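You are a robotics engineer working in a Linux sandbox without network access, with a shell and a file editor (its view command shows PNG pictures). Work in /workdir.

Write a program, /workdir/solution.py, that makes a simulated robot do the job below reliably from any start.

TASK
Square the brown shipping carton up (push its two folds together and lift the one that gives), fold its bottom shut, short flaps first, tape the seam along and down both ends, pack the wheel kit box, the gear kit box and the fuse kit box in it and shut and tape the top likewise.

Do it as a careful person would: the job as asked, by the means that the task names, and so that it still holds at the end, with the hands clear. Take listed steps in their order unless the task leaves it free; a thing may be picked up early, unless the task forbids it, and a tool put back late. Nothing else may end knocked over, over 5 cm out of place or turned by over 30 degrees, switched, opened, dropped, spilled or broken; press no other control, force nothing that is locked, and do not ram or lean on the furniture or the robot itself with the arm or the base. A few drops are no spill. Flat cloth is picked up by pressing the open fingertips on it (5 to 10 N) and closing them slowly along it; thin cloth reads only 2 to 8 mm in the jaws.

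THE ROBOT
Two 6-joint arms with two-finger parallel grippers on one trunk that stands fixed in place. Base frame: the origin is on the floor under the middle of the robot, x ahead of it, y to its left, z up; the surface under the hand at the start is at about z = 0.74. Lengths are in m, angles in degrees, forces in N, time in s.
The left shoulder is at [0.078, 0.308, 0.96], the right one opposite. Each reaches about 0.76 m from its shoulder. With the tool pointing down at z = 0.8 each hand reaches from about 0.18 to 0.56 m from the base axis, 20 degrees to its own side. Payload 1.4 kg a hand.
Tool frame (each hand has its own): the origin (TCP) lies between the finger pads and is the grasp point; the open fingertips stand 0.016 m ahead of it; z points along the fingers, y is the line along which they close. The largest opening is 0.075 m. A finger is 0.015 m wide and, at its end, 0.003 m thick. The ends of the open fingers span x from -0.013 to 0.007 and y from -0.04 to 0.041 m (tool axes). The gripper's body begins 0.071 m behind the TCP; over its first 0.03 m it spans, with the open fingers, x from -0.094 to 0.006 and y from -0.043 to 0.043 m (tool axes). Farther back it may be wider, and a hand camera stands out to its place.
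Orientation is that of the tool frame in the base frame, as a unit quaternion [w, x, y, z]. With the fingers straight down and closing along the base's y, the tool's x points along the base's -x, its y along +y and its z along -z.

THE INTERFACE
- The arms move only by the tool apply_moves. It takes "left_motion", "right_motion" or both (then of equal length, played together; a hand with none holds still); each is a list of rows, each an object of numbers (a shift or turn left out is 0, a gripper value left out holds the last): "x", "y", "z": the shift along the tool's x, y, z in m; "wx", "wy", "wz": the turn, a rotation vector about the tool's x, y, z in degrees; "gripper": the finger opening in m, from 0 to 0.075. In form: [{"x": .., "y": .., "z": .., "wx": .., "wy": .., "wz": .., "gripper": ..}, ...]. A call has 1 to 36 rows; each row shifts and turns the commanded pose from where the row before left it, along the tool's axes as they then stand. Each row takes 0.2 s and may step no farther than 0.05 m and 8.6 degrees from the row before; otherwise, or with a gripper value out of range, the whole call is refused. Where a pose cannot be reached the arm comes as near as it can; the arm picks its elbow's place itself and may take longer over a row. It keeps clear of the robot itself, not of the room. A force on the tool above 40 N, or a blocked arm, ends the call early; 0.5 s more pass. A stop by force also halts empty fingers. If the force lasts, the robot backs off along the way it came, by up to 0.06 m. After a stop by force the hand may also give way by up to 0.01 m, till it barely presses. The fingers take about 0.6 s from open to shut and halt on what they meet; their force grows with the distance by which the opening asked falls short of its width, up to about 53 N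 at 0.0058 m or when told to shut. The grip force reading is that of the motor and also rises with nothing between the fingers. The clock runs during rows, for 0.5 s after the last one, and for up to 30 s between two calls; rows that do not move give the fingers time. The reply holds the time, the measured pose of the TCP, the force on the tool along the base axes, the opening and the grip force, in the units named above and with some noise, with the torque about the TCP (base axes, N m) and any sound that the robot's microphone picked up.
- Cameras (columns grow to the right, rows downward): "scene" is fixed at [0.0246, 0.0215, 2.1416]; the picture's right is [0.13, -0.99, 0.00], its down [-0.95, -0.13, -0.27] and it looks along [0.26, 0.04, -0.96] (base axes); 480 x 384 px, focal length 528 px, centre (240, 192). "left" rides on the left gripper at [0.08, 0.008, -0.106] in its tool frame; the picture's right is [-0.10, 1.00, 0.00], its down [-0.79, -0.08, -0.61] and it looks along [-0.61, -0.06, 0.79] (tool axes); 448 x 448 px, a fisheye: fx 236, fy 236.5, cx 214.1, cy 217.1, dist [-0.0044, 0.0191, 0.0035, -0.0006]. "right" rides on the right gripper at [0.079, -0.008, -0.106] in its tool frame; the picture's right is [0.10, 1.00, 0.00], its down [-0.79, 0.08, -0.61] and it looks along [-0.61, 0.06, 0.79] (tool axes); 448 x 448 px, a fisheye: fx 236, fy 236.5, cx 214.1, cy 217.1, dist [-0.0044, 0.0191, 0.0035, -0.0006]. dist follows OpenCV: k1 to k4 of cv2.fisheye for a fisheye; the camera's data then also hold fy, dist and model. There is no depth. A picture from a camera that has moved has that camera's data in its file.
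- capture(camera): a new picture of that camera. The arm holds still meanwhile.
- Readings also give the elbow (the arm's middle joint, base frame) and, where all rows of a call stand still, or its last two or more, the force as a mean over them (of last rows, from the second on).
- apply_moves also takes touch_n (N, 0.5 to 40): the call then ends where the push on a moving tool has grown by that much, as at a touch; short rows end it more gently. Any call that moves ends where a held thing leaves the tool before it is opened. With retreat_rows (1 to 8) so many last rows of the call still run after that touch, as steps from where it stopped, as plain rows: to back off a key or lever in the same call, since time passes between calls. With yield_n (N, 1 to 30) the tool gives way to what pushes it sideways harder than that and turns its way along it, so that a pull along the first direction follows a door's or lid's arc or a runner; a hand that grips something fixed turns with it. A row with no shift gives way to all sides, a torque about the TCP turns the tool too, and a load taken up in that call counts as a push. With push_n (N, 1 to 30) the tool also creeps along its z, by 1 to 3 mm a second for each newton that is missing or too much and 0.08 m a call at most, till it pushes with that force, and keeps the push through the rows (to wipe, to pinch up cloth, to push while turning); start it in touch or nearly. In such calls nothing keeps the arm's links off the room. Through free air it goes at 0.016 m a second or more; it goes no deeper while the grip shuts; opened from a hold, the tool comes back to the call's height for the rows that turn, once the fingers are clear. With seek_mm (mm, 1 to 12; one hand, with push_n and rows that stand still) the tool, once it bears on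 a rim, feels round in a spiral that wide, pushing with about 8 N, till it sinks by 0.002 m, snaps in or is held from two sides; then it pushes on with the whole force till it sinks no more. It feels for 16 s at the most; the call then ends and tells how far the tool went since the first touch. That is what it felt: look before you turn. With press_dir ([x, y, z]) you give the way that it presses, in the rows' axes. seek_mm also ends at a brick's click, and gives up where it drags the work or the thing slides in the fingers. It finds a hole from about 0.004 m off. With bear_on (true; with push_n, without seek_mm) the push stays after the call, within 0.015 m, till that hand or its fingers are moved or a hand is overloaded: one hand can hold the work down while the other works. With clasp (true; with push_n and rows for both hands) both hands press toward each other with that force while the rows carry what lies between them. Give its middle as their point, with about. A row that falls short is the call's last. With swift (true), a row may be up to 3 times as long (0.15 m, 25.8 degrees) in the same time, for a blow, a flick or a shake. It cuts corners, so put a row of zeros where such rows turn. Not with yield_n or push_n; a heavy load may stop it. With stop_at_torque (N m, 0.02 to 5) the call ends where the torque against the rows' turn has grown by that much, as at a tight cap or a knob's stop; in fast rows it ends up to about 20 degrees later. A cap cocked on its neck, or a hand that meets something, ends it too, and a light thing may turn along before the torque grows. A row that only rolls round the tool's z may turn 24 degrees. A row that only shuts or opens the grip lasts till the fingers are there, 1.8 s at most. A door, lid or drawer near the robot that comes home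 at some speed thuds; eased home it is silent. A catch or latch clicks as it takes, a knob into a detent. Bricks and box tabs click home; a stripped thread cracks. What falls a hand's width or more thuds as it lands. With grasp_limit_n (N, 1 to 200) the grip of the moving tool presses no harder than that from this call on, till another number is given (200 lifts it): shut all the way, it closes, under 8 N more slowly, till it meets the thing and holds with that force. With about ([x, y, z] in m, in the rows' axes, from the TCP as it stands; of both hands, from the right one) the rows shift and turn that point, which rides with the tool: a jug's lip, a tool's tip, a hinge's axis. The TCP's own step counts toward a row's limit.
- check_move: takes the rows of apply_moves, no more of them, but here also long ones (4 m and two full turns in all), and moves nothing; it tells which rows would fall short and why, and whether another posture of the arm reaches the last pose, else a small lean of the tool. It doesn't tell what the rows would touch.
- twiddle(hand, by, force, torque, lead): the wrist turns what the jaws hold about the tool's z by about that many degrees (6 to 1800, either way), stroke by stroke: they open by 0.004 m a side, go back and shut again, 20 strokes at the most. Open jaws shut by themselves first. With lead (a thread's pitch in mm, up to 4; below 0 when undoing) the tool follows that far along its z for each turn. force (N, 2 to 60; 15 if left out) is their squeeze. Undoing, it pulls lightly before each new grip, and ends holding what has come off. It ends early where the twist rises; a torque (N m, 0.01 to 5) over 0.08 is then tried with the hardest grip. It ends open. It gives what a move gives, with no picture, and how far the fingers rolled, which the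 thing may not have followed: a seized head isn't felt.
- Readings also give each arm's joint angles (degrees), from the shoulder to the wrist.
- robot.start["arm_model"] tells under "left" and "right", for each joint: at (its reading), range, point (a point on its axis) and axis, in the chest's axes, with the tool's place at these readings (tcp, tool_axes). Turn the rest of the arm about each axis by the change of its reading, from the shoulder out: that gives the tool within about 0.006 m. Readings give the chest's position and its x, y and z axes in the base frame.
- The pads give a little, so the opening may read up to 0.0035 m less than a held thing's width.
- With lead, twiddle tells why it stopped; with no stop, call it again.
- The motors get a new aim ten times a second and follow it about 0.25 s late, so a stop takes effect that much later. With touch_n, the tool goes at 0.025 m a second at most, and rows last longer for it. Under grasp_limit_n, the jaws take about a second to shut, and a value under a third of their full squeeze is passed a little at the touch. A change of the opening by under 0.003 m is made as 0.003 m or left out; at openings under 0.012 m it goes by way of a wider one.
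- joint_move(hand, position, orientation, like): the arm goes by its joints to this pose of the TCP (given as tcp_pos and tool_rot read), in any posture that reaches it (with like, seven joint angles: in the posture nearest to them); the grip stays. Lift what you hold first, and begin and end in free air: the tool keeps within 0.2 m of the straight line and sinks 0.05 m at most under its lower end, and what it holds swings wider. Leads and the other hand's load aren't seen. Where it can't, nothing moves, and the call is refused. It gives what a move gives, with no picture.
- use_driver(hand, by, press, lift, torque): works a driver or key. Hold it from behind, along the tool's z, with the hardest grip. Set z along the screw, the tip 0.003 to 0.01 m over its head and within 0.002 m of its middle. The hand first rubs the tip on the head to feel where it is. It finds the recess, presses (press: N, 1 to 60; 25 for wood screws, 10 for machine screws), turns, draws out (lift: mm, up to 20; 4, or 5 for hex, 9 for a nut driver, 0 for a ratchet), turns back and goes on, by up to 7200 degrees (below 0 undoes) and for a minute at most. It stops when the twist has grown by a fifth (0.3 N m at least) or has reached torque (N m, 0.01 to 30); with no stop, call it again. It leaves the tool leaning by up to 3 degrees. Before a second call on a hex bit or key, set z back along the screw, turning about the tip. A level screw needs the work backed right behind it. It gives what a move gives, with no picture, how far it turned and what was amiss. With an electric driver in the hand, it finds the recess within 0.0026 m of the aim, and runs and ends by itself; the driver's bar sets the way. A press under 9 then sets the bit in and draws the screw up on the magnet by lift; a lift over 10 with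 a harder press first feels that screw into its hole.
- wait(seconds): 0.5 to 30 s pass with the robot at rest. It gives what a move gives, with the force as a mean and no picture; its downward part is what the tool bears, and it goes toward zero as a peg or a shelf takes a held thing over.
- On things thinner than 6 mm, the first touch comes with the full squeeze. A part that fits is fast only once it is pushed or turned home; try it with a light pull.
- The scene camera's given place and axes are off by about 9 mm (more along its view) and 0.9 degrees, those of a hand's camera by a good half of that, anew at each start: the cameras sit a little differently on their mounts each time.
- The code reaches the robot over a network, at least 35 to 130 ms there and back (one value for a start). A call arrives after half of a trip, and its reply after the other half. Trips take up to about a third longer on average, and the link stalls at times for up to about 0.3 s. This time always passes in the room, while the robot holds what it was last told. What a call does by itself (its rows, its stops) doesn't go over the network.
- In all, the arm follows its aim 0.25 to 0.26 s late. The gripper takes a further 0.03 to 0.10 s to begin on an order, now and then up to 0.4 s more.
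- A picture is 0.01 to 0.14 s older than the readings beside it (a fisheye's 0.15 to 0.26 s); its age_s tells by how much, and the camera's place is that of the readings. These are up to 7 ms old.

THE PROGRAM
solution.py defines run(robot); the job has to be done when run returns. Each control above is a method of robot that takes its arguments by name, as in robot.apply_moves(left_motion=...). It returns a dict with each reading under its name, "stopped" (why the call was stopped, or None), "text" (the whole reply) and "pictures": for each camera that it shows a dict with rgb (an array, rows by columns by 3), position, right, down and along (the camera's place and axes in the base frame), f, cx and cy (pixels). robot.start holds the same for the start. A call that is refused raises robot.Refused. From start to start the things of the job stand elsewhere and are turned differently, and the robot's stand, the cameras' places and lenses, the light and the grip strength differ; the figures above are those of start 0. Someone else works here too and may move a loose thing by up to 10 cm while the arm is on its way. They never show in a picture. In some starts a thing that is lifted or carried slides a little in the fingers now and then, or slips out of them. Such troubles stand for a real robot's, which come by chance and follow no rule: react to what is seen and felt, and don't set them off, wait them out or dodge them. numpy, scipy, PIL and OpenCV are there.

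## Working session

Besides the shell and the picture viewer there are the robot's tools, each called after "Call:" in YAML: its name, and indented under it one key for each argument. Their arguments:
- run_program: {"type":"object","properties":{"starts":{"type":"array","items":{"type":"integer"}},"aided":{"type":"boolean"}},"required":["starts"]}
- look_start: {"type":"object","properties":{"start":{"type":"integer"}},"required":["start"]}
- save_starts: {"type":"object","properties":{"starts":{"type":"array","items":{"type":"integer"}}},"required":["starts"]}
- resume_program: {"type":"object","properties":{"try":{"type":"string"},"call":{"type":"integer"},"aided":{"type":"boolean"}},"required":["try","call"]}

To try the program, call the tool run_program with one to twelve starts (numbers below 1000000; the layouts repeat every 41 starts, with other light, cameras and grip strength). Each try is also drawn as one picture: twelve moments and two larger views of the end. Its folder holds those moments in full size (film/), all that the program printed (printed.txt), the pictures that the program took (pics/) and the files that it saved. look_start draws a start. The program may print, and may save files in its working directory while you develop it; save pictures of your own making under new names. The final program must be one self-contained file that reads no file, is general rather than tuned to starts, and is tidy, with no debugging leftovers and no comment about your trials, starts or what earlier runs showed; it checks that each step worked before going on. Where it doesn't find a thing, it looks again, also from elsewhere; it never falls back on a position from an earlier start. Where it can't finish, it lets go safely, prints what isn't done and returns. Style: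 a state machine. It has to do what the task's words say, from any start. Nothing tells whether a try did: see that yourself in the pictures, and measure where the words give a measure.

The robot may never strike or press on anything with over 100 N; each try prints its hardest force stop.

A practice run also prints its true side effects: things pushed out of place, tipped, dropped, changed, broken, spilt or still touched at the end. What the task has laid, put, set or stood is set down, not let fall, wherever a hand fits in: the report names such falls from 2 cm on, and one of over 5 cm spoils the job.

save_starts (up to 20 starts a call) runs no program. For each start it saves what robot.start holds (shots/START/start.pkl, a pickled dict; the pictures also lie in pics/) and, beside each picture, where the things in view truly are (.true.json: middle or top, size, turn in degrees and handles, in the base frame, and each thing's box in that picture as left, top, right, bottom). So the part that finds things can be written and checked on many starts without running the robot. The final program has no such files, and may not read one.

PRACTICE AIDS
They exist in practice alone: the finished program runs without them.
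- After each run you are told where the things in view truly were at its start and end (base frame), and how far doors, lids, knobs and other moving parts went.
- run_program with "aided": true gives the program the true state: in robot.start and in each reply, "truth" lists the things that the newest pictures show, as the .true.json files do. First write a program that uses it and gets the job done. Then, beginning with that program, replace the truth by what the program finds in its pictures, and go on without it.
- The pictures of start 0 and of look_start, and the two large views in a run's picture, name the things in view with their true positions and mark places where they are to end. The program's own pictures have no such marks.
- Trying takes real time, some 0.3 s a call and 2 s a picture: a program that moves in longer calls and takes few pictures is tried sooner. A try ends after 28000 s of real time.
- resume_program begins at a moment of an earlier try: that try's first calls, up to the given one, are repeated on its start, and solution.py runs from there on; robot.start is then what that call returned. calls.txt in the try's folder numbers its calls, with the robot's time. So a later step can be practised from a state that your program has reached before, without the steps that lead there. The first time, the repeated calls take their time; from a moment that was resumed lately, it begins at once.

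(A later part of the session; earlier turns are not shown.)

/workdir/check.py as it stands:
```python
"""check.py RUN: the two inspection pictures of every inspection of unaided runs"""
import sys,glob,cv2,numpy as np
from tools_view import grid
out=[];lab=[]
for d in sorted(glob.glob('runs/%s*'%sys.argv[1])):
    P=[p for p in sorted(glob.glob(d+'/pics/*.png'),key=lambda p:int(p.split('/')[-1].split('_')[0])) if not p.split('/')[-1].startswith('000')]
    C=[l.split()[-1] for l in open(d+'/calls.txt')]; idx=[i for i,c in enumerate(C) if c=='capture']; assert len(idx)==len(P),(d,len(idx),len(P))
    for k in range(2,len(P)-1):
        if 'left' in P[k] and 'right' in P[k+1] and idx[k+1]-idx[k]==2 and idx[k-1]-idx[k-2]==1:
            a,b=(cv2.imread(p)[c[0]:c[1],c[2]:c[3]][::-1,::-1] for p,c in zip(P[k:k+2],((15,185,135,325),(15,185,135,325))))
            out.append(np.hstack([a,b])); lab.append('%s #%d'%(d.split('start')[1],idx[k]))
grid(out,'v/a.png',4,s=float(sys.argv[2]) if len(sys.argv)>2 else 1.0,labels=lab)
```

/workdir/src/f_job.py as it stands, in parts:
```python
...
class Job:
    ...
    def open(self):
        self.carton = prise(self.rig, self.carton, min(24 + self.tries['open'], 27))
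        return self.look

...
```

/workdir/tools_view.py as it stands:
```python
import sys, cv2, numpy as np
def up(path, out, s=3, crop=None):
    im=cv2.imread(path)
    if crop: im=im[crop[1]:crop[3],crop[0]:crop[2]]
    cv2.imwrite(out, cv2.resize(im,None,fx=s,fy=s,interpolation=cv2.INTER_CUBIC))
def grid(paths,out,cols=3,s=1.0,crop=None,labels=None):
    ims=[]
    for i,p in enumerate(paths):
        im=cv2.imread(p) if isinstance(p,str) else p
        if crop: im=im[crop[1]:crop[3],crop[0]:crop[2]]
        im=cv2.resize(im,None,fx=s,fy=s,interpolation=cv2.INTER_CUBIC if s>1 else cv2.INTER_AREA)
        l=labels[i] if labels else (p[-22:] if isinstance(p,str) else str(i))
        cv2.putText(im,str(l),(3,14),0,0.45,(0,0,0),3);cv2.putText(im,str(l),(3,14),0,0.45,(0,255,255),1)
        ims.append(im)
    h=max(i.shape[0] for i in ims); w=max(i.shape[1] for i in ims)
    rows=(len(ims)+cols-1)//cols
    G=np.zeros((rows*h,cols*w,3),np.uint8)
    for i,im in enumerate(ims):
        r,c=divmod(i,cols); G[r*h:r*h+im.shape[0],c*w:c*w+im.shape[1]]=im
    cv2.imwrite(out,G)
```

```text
truly, at the start (base frame, m): brown shipping carton middle [0.517, -0.09, 0.742], turned -79.0 degrees; wheel kit box middle [0.475, 0.285, 0.765], turned -90.0 degrees; brown shipping carton inside top [0.473, -0.098, 0.818], turned -79.0 degrees; gear kit box middle [0.567, 0.285, 0.768], turned -90.0 degrees; fuse kit box middle [0.387, 0.285, 0.762], turned -90.0 degrees; oak board middle [0.4, 0.54, 0.865], turned -90.0 degrees; brown shipping carton left bottom flap middle [0.427, -0.071, 0.748], turned to 0.0 degrees (shut 90.0, open 0.0); brown shipping carton front bottom flap middle [0.429, -0.107, 0.742], turned to 0.0 degrees (shut 90.0, open 0.0); brown shipping carton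 left wall middle [0.51, -0.056, 0.748], turned to 2.0 degrees (shut 90.0, open 0.0); brown shipping carton back bottom flap middle [0.457, -0.254, 0.751], turned to 0.0 degrees (shut 90.0, open 0.0); brown shipping carton back wall middle [0.545, -0.237, 0.751], turned to 178.0 degrees (shut 90.0, open 0.0); brown shipping carton left top flap middle [0.593, -0.04, 0.748], turned to 0.0 degrees (shut 90.0, open 0.0); sanding block middle [0.56, 0.5, 0.865], turned -90.0 degrees; brown shipping carton front top flap middle [0.604, -0.073, 0.742], turned to 0.0 degrees (shut 90.0, open 0.0); battery lead middle [0.494, 0.723, 0.854], turned -90.0 degrees; brown shipping carton back top flap middle [0.632, -0.221, 0.751], turned to 0.0 degrees (shut 90.0, open 0.0)
truly, at the end (base frame, m): brown shipping carton middle [0.498, -0.086, 0.792], turned -45.0 degrees; brown shipping carton left top flap middle [0.392, -0.088, 0.839], turned to 90.2 degrees (shut 90.0, open 0.0); brown shipping carton back top flap middle [0.417, -0.169, 0.843], turned to 90.3 degrees (shut 90.0, open 0.0); brown shipping carton front top flap middle [0.471, -0.113, 0.843], turned to 90.3 degrees (shut 90.0, open 0.0); brown shipping carton left wall middle [0.365, -0.061, 0.792], turned to 89.1 degrees (shut 90.0, open 0.0); brown shipping carton right top flap middle [0.495, -0.194, 0.839], turned to 90.0 degrees (shut 90.0, open 0.0); brown shipping carton back wall middle [0.39, -0.196, 0.792], turned to 90.9 degrees (shut 90.0, open 0.0); red tape gun middle [0.506, -0.441, 0.769], turned 3.0 degrees; order board middle [0.475, 0.285, 0.744], turned -90.0 degrees
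truly, parts that move: brown shipping carton left bottom flap turns from 90 (shut) to 0 (open) degrees: 0 at the start, 0 to 162.8 on the way, 89.7 at the end; brown shipping carton front bottom flap turns from 90 (shut) to 0 (open) degrees: 0 at the start, -1.1 to 90.5 on the way, 90 at the end; brown shipping carton left wall turns from 90 (shut) to 0 (open) degrees: 2 at the start, 2 to 135 on the way, 89.1 at the end; brown shipping carton back bottom flap turns from 90 (shut) to 0 (open) degrees: 0 at the start, -1.8 to 90.6 on the way, 90 at the end; brown shipping carton back wall turns from 90 (shut) to 0 (open) degrees: 178 at the start, 45 to 178 on the way, 90.9 at the end; brown shipping carton left top flap turns from 90 (shut) to 0 (open) degrees: 0 at the start, 0 to 146.2 on the way, 90.2 at the end; brown shipping carton front top flap turns from 90 (shut) to 0 (open) degrees: 0 at the start, -4.6 to 90.3 on the way, 90.3 at the end; brown shipping carton back top flap turns from 90 (shut) to 0 (open) degrees: 0 at the start, -1.6 to 90.3 on the way, 90.3 at the end
pack: the gear kit box is no longer where it was
pack: stopped in row 6 (right hand): the held thing left the tool; the commanded pose is now the measured one
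pack: stopped in row 9 (right hand): the held thing left the tool; the commanded pose is now the measured one

start 176: the program ran to its end; ended at 1120 s after 493 calls; force stops 0; side effects: none; picture: runs/077_start176/film.png
truly, at the start (base frame, m): brown shipping carton middle [0.4, -0.076, 0.742], turned -100.0 degrees; wheel kit box middle [0.425, 0.285, 0.765], turned -90.0 degrees; brown shipping carton inside top [0.357, -0.069, 0.818], turned -100.0 degrees; gear kit box middle [0.517, 0.285, 0.768], turned -90.0 degrees; fuse kit box middle [0.337, 0.285, 0.762], turned -90.0 degrees; order board middle [0.425, 0.285, 0.744], turned -90.0 degrees; brown shipping carton front bottom flap middle [0.313, -0.061, 0.742], turned to 0.0 degrees (shut 90.0, open 0.0); brown shipping carton left bottom flap middle [0.323, -0.027, 0.748], turned to 0.0 degrees (shut 90.0, open 0.0); brown shipping carton back bottom flap middle [0.288, -0.209, 0.751], turned to 0.0 degrees (shut 90.0, open 0.0); brown shipping carton left wall middle [0.406, -0.042, 0.748], turned to 2.0 degrees (shut 90.0, open 0.0); brown shipping carton back wall middle [0.375, -0.224, 0.751], turned to 178.0 degrees (shut 90.0, open 0.0); oak board middle [0.35, 0.54, 0.865], turned -90.0 degrees; brown shipping carton front top flap middle [0.488, -0.091, 0.742], turned to 0.0 degrees (shut 90.0, open 0.0); brown shipping carton left top flap middle [0.49, -0.056, 0.748], turned to 0.0 degrees (shut 90.0, open 0.0); sanding block middle [0.51, 0.5, 0.865], turned -90.0 degrees; brown shipping carton back top flap middle [0.463, -0.239, 0.751], turned to 0.0 degrees (shut 90.0, open 0.0)
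truly, at the end (base frame, m): brown shipping carton middle [0.504, -0.08, 0.792], turned -47.0 degrees; brown shipping carton left top flap middle [0.398, -0.078, 0.839], turned to 90.1 degrees (shut 90.0, open 0.0); brown shipping carton back top flap middle [0.42, -0.159, 0.843], turned to 90.3 degrees (shut 90.0, open 0.0); brown shipping carton front top flap middle [0.476, -0.105, 0.843], turned to 90.3 degrees (shut 90.0, open 0.0); brown shipping carton right top flap middle [0.497, -0.187, 0.839], turned to 90.0 degrees (shut 90.0, open 0.0); brown shipping carton left wall middle [0.372, -0.05, 0.792], turned to 89.2 degrees (shut 90.0, open 0.0); brown shipping carton back wall middle [0.392, -0.185, 0.792], turned to 90.8 degrees (shut 90.0, open 0.0); brown shipping carton right wall middle [0.523, -0.215, 0.792], turned to 89.2 degrees (shut 90.0, open 0.0); carton leaflet middle [0.696, 0.107, 0.873], turned -91.0 degrees; red tape gun middle [0.49, -0.443, 0.769], turned 1.0 degrees; order board middle [0.425, 0.285, 0.744], turned -90.0 degrees
truly, parts that move: brown shipping carton front bottom flap turns from 90 (shut) to 0 (open) degrees: 0 at the start, 0 to 90.5 on the way, 90 at the end; brown shipping carton left bottom flap turns from 90 (shut) to 0 (open) degrees: 0 at the start, 0 to 162.8 on the way, 89.7 at the end; brown shipping carton back bottom flap turns from 90 (shut) to 0 (open) degrees: 0 at the start, -1.8 to 90.7 on the way, 90 at the end; brown shipping carton left wall turns from 90 (shut) to 0 (open) degrees: 2 at the start, 2 to 135 on the way, 89.2 at the end; brown shipping carton back wall turns from 90 (shut) to 0 (open) degrees: 178 at the start, 45 to 178 on the way, 90.8 at the end; brown shipping carton front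 top flap turns from 90 (shut) to 0 (open) degrees: 0 at the start, -1.4 to 90.3 on the way, 90.3 at the end; brown shipping carton left top flap turns from 90 (shut) to 0 (open) degrees: 0 at the start, 0 to 146.2 on the way, 90.1 at the end; brown shipping carton back top flap turns from 90 (shut) to 0 (open) degrees: 0 at the start, -1.3 to 90.3 on the way, 90.3 at the end

start 179: the program ran to its end; ended at 1165 s after 513 calls; force stops 1, the hardest at 40 N; side effects: none; picture: runs/077_start179/film.png
truly, at the start (base frame, m): brown shipping carton middle [0.525, -0.11, 0.742], turned -90.0 degrees; wheel kit box middle [0.525, 0.235, 0.765], turned -90.0 degrees; brown shipping carton inside top [0.48, -0.11, 0.818], turned -90.0 degrees; gear kit box middle [0.617, 0.235, 0.768], turned -90.0 degrees; fuse kit box middle [0.437, 0.235, 0.762], turned -90.0 degrees; oak board middle [0.45, 0.49, 0.865], turned -90.0 degrees; brown shipping carton left bottom flap middle [0.44, -0.075, 0.748], turned to 0.0 degrees (shut 90.0, open 0.0); brown shipping carton front bottom flap middle [0.436, -0.11, 0.742], turned to 0.0 degrees (shut 90.0, open 0.0); battery lead middle [0.544, 0.673, 0.854], turned -90.0 degrees; brown shipping carton back bottom flap middle [0.436, -0.26, 0.751], turned to 0.0 degrees (shut 90.0, open 0.0); brown shipping carton left wall middle [0.525, -0.075, 0.748], turned to 2.0 degrees (shut 90.0, open 0.0); battery lead middle [0.58, 0.673, 0.854], turned -90.0 degrees; sanding block middle [0.61, 0.45, 0.865], turned -90.0 degrees; brown shipping carton back wall middle [0.525, -0.26, 0.751], turned to 178.0 degrees (shut 90.0, open 0.0); brown shipping carton left top flap middle [0.61, -0.075, 0.748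], turned to 0.0 degrees (shut 90.0, open 0.0); brown shipping carton front top flap middle [0.614, -0.11, 0.742], turned to 0.0 degrees (shut 90.0, open 0.0)
truly, at the end (base frame, m): brown shipping carton middle [0.5, -0.085, 0.792], turned -48.0 degrees; brown shipping carton left top flap middle [0.395, -0.081, 0.839], turned to 90.0 degrees (shut 90.0, open 0.0); brown shipping carton back top flap middle [0.415, -0.163, 0.843], turned to 90.3 degrees (shut 90.0, open 0.0); brown shipping carton front top flap middle [0.471, -0.11, 0.843], turned to 90.3 degrees (shut 90.0, open 0.0); brown shipping carton left wall middle [0.369, -0.053, 0.792], turned to 89.2 degrees (shut 90.0, open 0.0); brown shipping carton right top flap middle [0.492, -0.192, 0.839], turned to 90.0 degrees (shut 90.0, open 0.0); brown shipping carton back wall middle [0.386, -0.188, 0.792], turned to 90.8 degrees (shut 90.0, open 0.0); brown shipping carton right wall middle [0.517, -0.22, 0.792], turned to 89.2 degrees (shut 90.0, open 0.0); order board middle [0.525, 0.235, 0.744], turned -90.0 degrees; red tape gun middle [0.522, -0.483, 0.769], turned 12.0 degrees
truly, parts that move: brown shipping carton left bottom flap turns from 90 (shut) to 0 (open) degrees: 0 at the start, 0 to 162.6 on the way, 89.7 at the end; brown shipping carton front bottom flap turns from 90 (shut) to 0 (open) degrees: 0 at the start, -0.9 to 90.5 on the way, 90 at the end; brown shipping carton back bottom flap turns from 90 (shut) to 0 (open) degrees: 0 at the start, -4 to 90.6 on the way, 90 at the end; brown shipping carton left wall turns from 90 (shut) to 0 (open) degrees: 2 at the start, 2 to 135 on the way, 89.2 at the end; brown shipping carton back wall turns from 90 (shut) to 0 (open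) degrees: 178 at the start, 45 to 178 on the way, 90.8 at the end; brown shipping carton left top flap turns from 90 (shut) to 0 (open) degrees: 0 at the start, 0 to 146.3 on the way, 90 at the end; brown shipping carton front top flap turns from 90 (shut) to 0 (open) degrees: 0 at the start, -0.4 to 90.3 on the way, 90.3 at the end; brown shipping carton back top flap turns from 90 (shut) to 0 (open) degrees: 0 at the start, -2 to 90.3 on the way, 90.3 at the end
put_back: stopped in row 1 (right hand): the force on the tool passed its limit at 40 N (the readings are from after the stop); the commanded pose is now the measured one

start 185: the program ran to its end; ended at 1105 s after 495 calls; force stops 0; side effects: none; picture: runs/077_start185/film.png
truly, at the start (base frame, m): brown shipping carton middle [0.473, -0.085, 0.742], turned -76.0 degrees; wheel kit box middle [0.475, 0.285, 0.765], turned -90.0 degrees; brown shipping carton inside top [0.43, -0.095, 0.818], turned -76.0 degrees; gear kit box middle [0.567, 0.285, 0.768], turned -90.0 degrees; fuse kit box middle [0.387, 0.285, 0.762], turned -90.0 degrees; oak board middle [0.4, 0.54, 0.865], turned -90.0 degrees; battery lead middle [0.494, 0.723, 0.854], turned -90.0 degrees; sanding block middle [0.56, 0.5, 0.865], turned -90.0 degrees; brown shipping carton left bottom flap middle [0.383, -0.07, 0.748], turned to 0.0 degrees (shut 90.0, open 0.0); battery lead middle [0.53, 0.723, 0.854], turned -90.0 degrees; brown shipping carton front bottom flap middle [0.387, -0.105, 0.742], turned to 0.0 degrees (shut 90.0, open 0.0); brown shipping carton left wall middle [0.465, -0.05, 0.748], turned to 2.0 degrees (shut 90.0, open 0.0); brown shipping carton back bottom flap middle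 [0.422, -0.251, 0.751], turned to 0.0 degrees (shut 90.0, open 0.0); order board middle [0.475, 0.285, 0.744], turned -90.0 degrees; brown shipping carton back wall middle [0.508, -0.23, 0.751], turned to 178.0 degrees (shut 90.0, open 0.0); brown shipping carton left top flap middle [0.548, -0.031, 0.748], turned to 0.0 degrees (shut 90.0, open 0.0)
truly, at the end (base frame, m): brown shipping carton middle [0.501, -0.092, 0.792], turned -50.0 degrees; brown shipping carton left top flap middle [0.396, -0.086, 0.839], turned to 90.1 degrees (shut 90.0, open 0.0); brown shipping carton back top flap middle [0.413, -0.168, 0.843], turned to 90.3 degrees (shut 90.0, open 0.0); brown shipping carton front top flap middle [0.472, -0.117, 0.843], turned to 90.3 degrees (shut 90.0, open 0.0); brown shipping carton left wall middle [0.371, -0.057, 0.792], turned to 89.3 degrees (shut 90.0, open 0.0); brown shipping carton right top flap middle [0.489, -0.199, 0.839], turned to 90.0 degrees (shut 90.0, open 0.0); brown shipping carton back wall middle [0.384, -0.192, 0.792], turned to 90.7 degrees (shut 90.0, open 0.0); brown shipping carton right wall middle [0.514, -0.228, 0.792], turned to 89.3 degrees (shut 90.0, open 0.0); red tape gun middle [0.458, -0.443, 0.769], turned -5.0 degrees; carton leaflet middle [0.739, 0.111, 0.873], turned -90.0 degrees
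truly, parts that move: brown shipping carton left bottom flap turns from 90 (shut) to 0 (open) degrees: 0 at the start, 0 to 163.3 on the way, 89.7 at the end; brown shipping carton front bottom flap turns from 90 (shut) to 0 (open) degrees: 0 at the start, -1.5 to 90.5 on the way, 90 at the end; brown shipping carton left wall turns from 90 (shut) to 0 (open) degrees: 2 at the start, 2 to 135 on the way, 89.3 at the end; brown shipping carton back bottom flap turns from 90 (shut) to 0 (open) degrees: 0 at the start, -1.5 to 90.6 on the way, 90 at the end; brown shipping carton back wall turns from 90 (shut) to 0 (open) degrees: 178 at the start, 45 to 178 on the way, 90.7 at the end; brown shipping carton left top flap turns from 90 (shut) to 0 (open) degrees: 0 at the start, 0 to 146.2 on the way, 90.1 at the end; brown shipping carton back top flap turns from 90 (shut) to 0 (open) degrees: 0 at the start, -2.5 to 90.3 on the way, 90.3 at the end; brown shipping carton front top flap turns from 90 (shut) to 0 (open) degrees: 0 at the start, -3.5 to 90.3 on the way, 90.3 at the end

start 191: the program ran to its end; ended at 1146 s after 514 calls; force stops 0; side effects: none; picture: runs/077_start191/film.png
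truly, at the start (base frame, m): brown shipping carton middle [0.396, -0.071, 0.742], turned -87.0 degrees; wheel kit box middle [0.425, 0.285, 0.765], turned -90.0 degrees; brown shipping carton inside top [0.351, -0.073, 0.818], turned -87.0 degrees; gear kit box middle [0.517, 0.285, 0.768], turned -90.0 degrees; fuse kit box middle [0.337, 0.285, 0.762], turned -90.0 degrees; brown shipping carton left bottom flap middle [0.309, -0.04, 0.748], turned to 0.0 degrees (shut 90.0, open 0.0); brown shipping carton front bottom flap middle [0.307, -0.076, 0.742], turned to 0.0 degrees (shut 90.0, open 0.0); brown shipping carton left wall middle [0.394, -0.036, 0.748], turned to 2.0 degrees (shut 90.0, open 0.0); order board middle [0.425, 0.285, 0.744], turned -90.0 degrees; brown shipping carton back bottom flap middle [0.314, -0.225, 0.751], turned to 0.0 degrees (shut 90.0, open 0.0); brown shipping carton back wall middle [0.403, -0.221, 0.751], turned to 178.0 degrees (shut 90.0, open 0.0); oak board middle [0.35, 0.54, 0.865], turned -90.0 degrees; brown shipping carton left top flap middle [0.479, -0.032, 0.748], turned to 0.0 degrees (shut 90.0, open 0.0); brown shipping carton front top flap middle [0.484, -0.067, 0.742], turned to 0.0 degrees (shut 90.0, open 0.0); sanding block middle [0.51, 0.5, 0.865], turned -90.0 degrees; brown shipping carton back top flap middle [0.492, -0.216, 0.751], turned to 0.0 degrees (shut 90.0, open 0.0)
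truly, at the end (base frame, m): brown shipping carton middle [0.52, -0.09, 0.792], turned -48.0 degrees; brown shipping carton left top flap middle [0.414, -0.088, 0.839], turned to 90.0 degrees (shut 90.0, open 0.0); brown shipping carton back top flap middle [0.435, -0.169, 0.843], turned to 90.3 degrees (shut 90.0, open 0.0); brown shipping carton front top flap middle [0.491, -0.116, 0.843], turned to 90.3 degrees (shut 90.0, open 0.0); brown shipping carton right top flap middle [0.512, -0.198, 0.839], turned to 90.0 degrees (shut 90.0, open 0.0); brown shipping carton left wall middle [0.388, -0.06, 0.792], turned to 89.2 degrees (shut 90.0, open 0.0); brown shipping carton back wall middle [0.407, -0.195, 0.792], turned to 90.8 degrees (shut 90.0, open 0.0); brown shipping carton right wall middle [0.538, -0.226, 0.792], turned to 89.2 degrees (shut 90.0, open 0.0); red tape gun middle [0.417, -0.408, 0.769], turned 8.0 degrees; carton leaflet middle [0.686, 0.075, 0.873], turned -92.0 degrees; order board middle [0.425, 0.285, 0.744], turned -90.0 degrees
truly, parts that move: brown shipping carton left bottom flap turns from 90 (shut) to 0 (open) degrees: 0 at the start, 0 to 162.3 on the way, 89.7 at the end; brown shipping carton front bottom flap turns from 90 (shut) to 0 (open) degrees: 0 at the start, 0 to 90.5 on the way, 90 at the end; brown shipping carton left wall turns from 90 (shut) to 0 (open) degrees: 2 at the start, 2 to 135 on the way, 89.2 at the end; brown shipping carton back bottom flap turns from 90 (shut) to 0 (open) degrees: 0 at the start, -2 to 90.5 on the way, 90 at the end; brown shipping carton back wall turns from 90 (shut) to 0 (open) degrees: 178 at the start, 45 to 178 on the way, 90.8 at the end; brown shipping carton left top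 flap turns from 90 (shut) to 0 (open) degrees: 0 at the start, 0 to 146.2 on the way, 90 at the end; brown shipping carton front top flap turns from 90 (shut) to 0 (open) degrees: 0 at the start, -1 to 90.3 on the way, 90.3 at the end; brown shipping carton back top flap turns from 90 (shut) to 0 (open) degrees: 0 at the start, -1.6 to 90.3 on the way, 90.3 at the end

start 197: the program ran to its end; ended at 1341 s after 569 calls; force stops 0; side effects: none; picture: runs/077_start197/film.png
truly, at the start (base frame, m): brown shipping carton middle [0.488, -0.14, 0.742], turned -70.0 degrees; wheel kit box middle [0.525, 0.235, 0.765], turned -90.0 degrees; brown shipping carton inside top [0.447, -0.155, 0.818], turned -70.0 degrees; gear kit box middle [0.617, 0.235, 0.768], turned -90.0 degrees; fuse kit box middle [0.437, 0.235, 0.762], turned -90.0 degrees; brown shipping carton left bottom flap middle [0.397, -0.136, 0.748], turned to 0.0 degrees (shut 90.0, open 0.0); oak board middle [0.45, 0.49, 0.865], turned -90.0 degrees; brown shipping carton front bottom flap middle [0.405, -0.17, 0.742], turned to 0.0 degrees (shut 90.0, open 0.0); brown shipping carton left wall middle [0.476, -0.107, 0.748], turned to 2.0 degrees (shut 90.0, open 0.0); brown shipping carton back bottom flap middle [0.457, -0.311, 0.751], turned to 0.0 degrees (shut 90.0, open 0.0); brown shipping carton left top flap middle [0.556, -0.077, 0.748], turned to 0.0 degrees (shut 90.0, open 0.0); brown shipping carton front top flap middle [0.572, -0.109, 0.742], turned to 0.0 degrees (shut 90.0, open 0.0); brown shipping carton back wall middle [0.54, -0.28, 0.751], turned to 178.0 degrees (shut 90.0, open 0.0); sanding block middle [0.61, 0.45, 0.865], turned -90.0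 degrees; battery lead middle [0.544, 0.673, 0.854], turned -90.0 degrees; brown shipping carton back top flap middle [0.624, -0.25, 0.751], turned to 0.0 degrees (shut 90.0, open 0.0)
truly, at the end (base frame, m): brown shipping carton middle [0.502, -0.1, 0.792], turned -51.0 degrees; brown shipping carton left top flap middle [0.397, -0.091, 0.839], turned to 90.0 degrees (shut 90.0, open 0.0); brown shipping carton back top flap middle [0.413, -0.174, 0.843], turned to 90.3 degrees (shut 90.0, open 0.0); brown shipping carton front top flap middle [0.472, -0.124, 0.843], turned to 90.3 degrees (shut 90.0, open 0.0); brown shipping carton left wall middle [0.373, -0.062, 0.792], turned to 89.2 degrees (shut 90.0, open 0.0); brown shipping carton right top flap middle [0.488, -0.207, 0.839], turned to 90.0 degrees (shut 90.0, open 0.0); brown shipping carton back wall middle [0.383, -0.198, 0.792], turned to 90.8 degrees (shut 90.0, open 0.0); brown shipping carton right wall middle [0.512, -0.236, 0.792], turned to 89.2 degrees (shut 90.0, open 0.0); order board middle [0.525, 0.235, 0.744], turned -90.0 degrees
truly, parts that move: brown shipping carton left bottom flap turns from 90 (shut) to 0 (open) degrees: 0 at the start, 0 to 162.8 on the way, 89.7 at the end; brown shipping carton front bottom flap turns from 90 (shut) to 0 (open) degrees: 0 at the start, -0.1 to 90.5 on the way, 90 at the end; brown shipping carton left wall turns from 90 (shut) to 0 (open) degrees: 2 at the start, 2 to 135 on the way, 89.2 at the end; brown shipping carton back bottom flap turns from 90 (shut) to 0 (open) degrees: 0 at the start, -1.2 to 90.5 on the way, 90 at the end; brown shipping carton left top flap turns from 90 (shut) to 0 (open) degrees: 0 at the start, 0 to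 146.2 on the way, 90 at the end; brown shipping carton front top flap turns from 90 (shut) to 0 (open) degrees: 0 at the start, -1.3 to 90.3 on the way, 90.3 at the end; brown shipping carton back wall turns from 90 (shut) to 0 (open) degrees: 178 at the start, 45 to 178 on the way, 90.8 at the end; brown shipping carton back top flap turns from 90 (shut) to 0 (open) degrees: 0 at the start, -2.6 to 90.3 on the way, 90.3 at the end
put_back: stopped in row 9 (right hand): the held thing left the tool; the commanded pose is now the measured one
pack: the wheel kit box is no longer where it was
pack: the fingers missed the wheel kit box
pack: stopped in row 6 (right hand): the held thing left the tool; the commanded pose is now the measured one
```

```bash
cd /workdir; export OMP_NUM_THREADS=1; python3 check.py 077; cat > check2.py <<'E'
"""check2.py RUN: the look pictures just before the top is folded"""
import sys,glob,cv2,numpy as np
from tools_view import grid
out=[];lab=[]
for d in sorted(glob.glob('runs/%s*'%sys.argv[1])):
    P=[p for p in sorted(glob.glob(d+'/pics/*.png'),key=lambda p:int(p.split('/')[-1].split('_')[0])) if not p.split('/')[-1].startswith('000')]
    C=[l.split()[-1] for l in open(d+'/calls.txt')]; idx=[i for i,c in enumerate(C) if c=='capture']
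    W=[i for i,c in enumerate(C) if c=='wait']; g=int(np.argmax(np.diff(W))); first=W[g+1]
    k=max(j for j,i in enumerate(idx) if i<first)
    ims=[cv2.imread(p)[30:200,125:315][::-1,::-1] for p in P[k-1:k+1]]
    ims=[(255*(im/255.)**0.65).astype(np.uint8) for im in ims]
    out.append(np.hstack(ims)); lab.append('%s #%d'%(d.split('start')[1],idx[k]))
grid(out,'v/b.png',3,s=1.35,labels=lab)
E
python3 check2.py 077; grep -n joint_move runs/077_start179/calls.txt; tail -40 runs/077_start179/calls.txt | awk '{printf "%s:%s%s ", $1,$2,substr($4,1,1)}'
```

```text
497:497 1135.9 s joint_move
498:498 1136.8 s joint_move
474:1090.3a 475:1091.3a 476:1092.5a 477:1093.5a 478:1099.7a 479:1099.8c 480:1100.0c 481:1107.5a 482:1107.6c 483:1110.6a 484:1110.7c 485:1117.0a 486:1117.1c 487:1120.4a 488:1122.0a 489:1122.1c 490:1124.8a 491:1126.0a 492:1128.9a 493:1129.7a 494:1131.3a 495:1132.3a 496:1135.1a 497:1135.9j 498:1136.8j 499:1138.2a 500:1140.0a 501:1143.2a 502:1144.8a 503:1145.8a 504:1147.1a 505:1148.2a 506:1151.4a 507:1151.5c 508:1151.6c 509:1159.2a 510:1159.3c 511:1164.7a 512:1164.9c 513:1165.0c 
```

View /workdir/v/a.png

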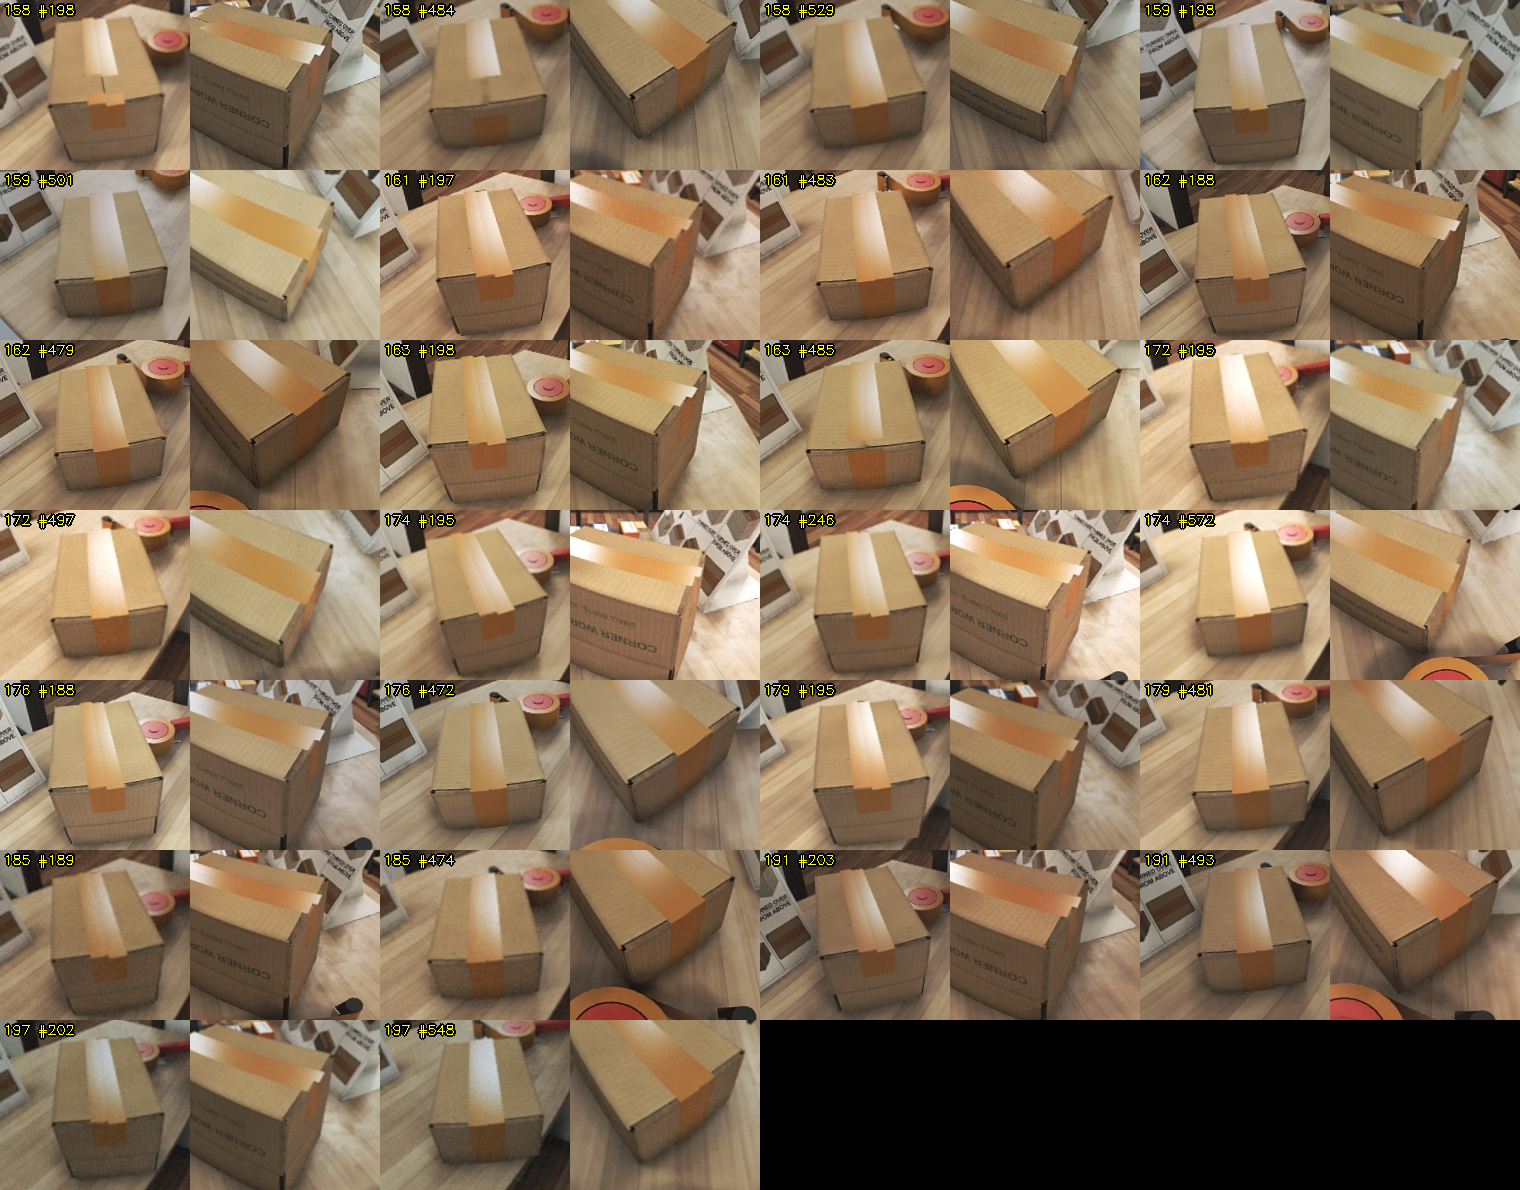

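View /workdir/v/b.png

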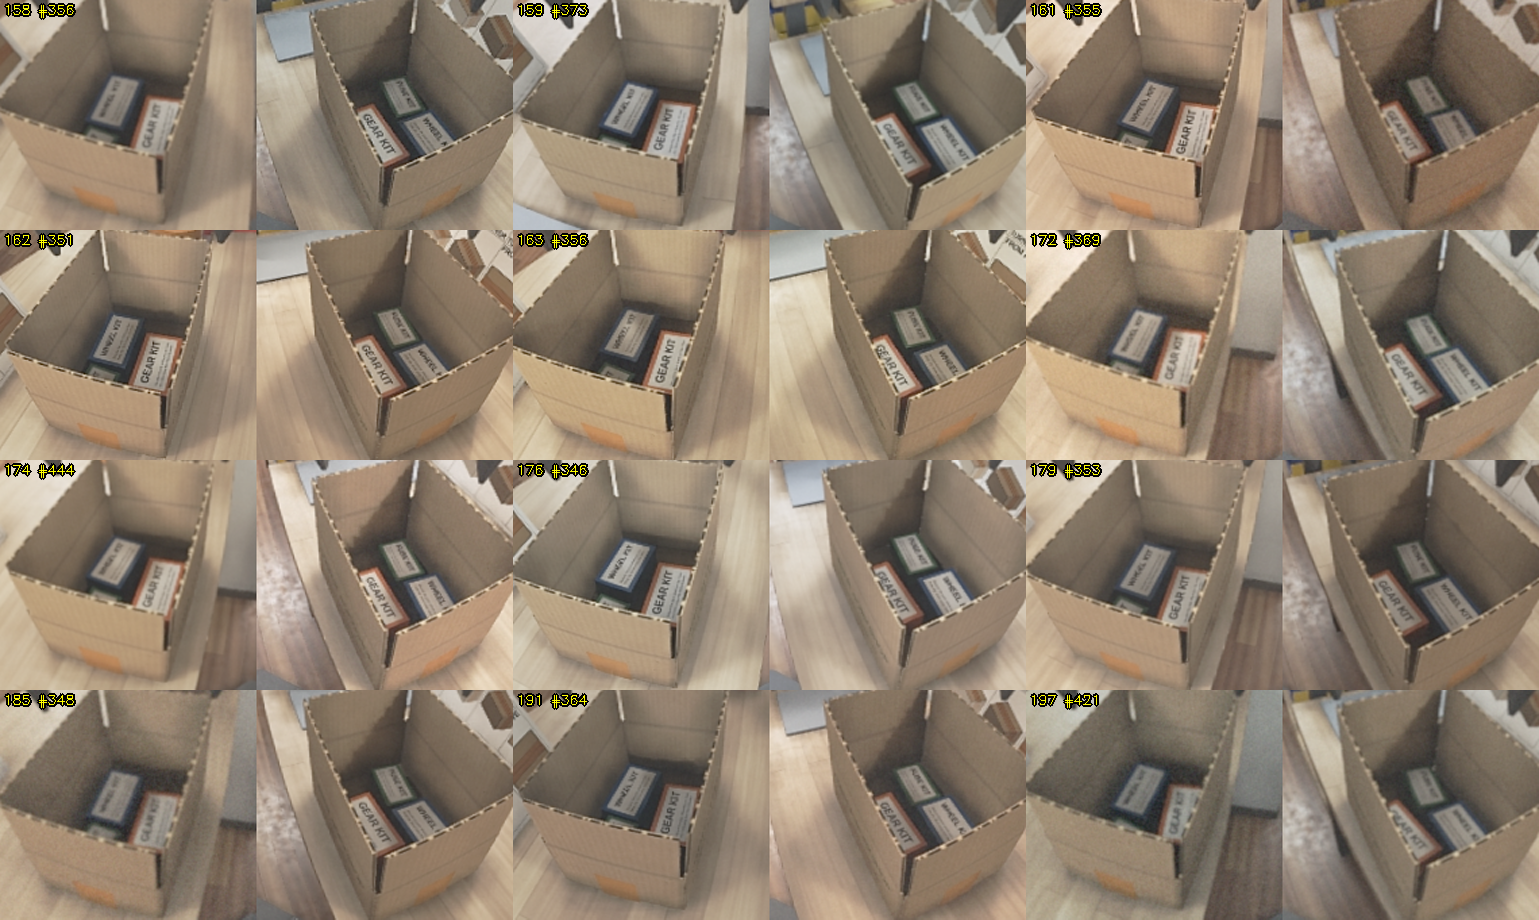

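```bash
cd /workdir; export OMP_NUM_THREADS=1; cat > zoom.py <<'E'
"""zoom.py RUN_start:call ... : the inspection pair at that call, enlarged"""
import sys,glob,cv2,numpy as np
from tools_view import grid
out=[];lab=[]
for a in sys.argv[1:]:
    d,c=a.split(':'); d='runs/'+d
    P=[p for p in sorted(glob.glob(d+'/pics/*.png'),key=lambda p:int(p.split('/')[-1].split('_')[0])) if not p.split('/')[-1].startswith('000')]
    C=[l.split()[-1] for l in open(d+'/calls.txt')]; idx=[i for i,c in enumerate(C) if c=='capture']; k=idx.index(int(c))
    for p in P[k:k+2]: out.append(cv2.imread(p)[25:185,140:320][::-1,::-1]); lab.append(a[9:])
grid(out,'v/a.png',4,s=2.2,labels=lab)
E
python3 zoom.py 077_start158:198 077_start158:484 077_start163:485 077_start163:198 077_start174:195 077_start174:246
```

```text
(no output)
```

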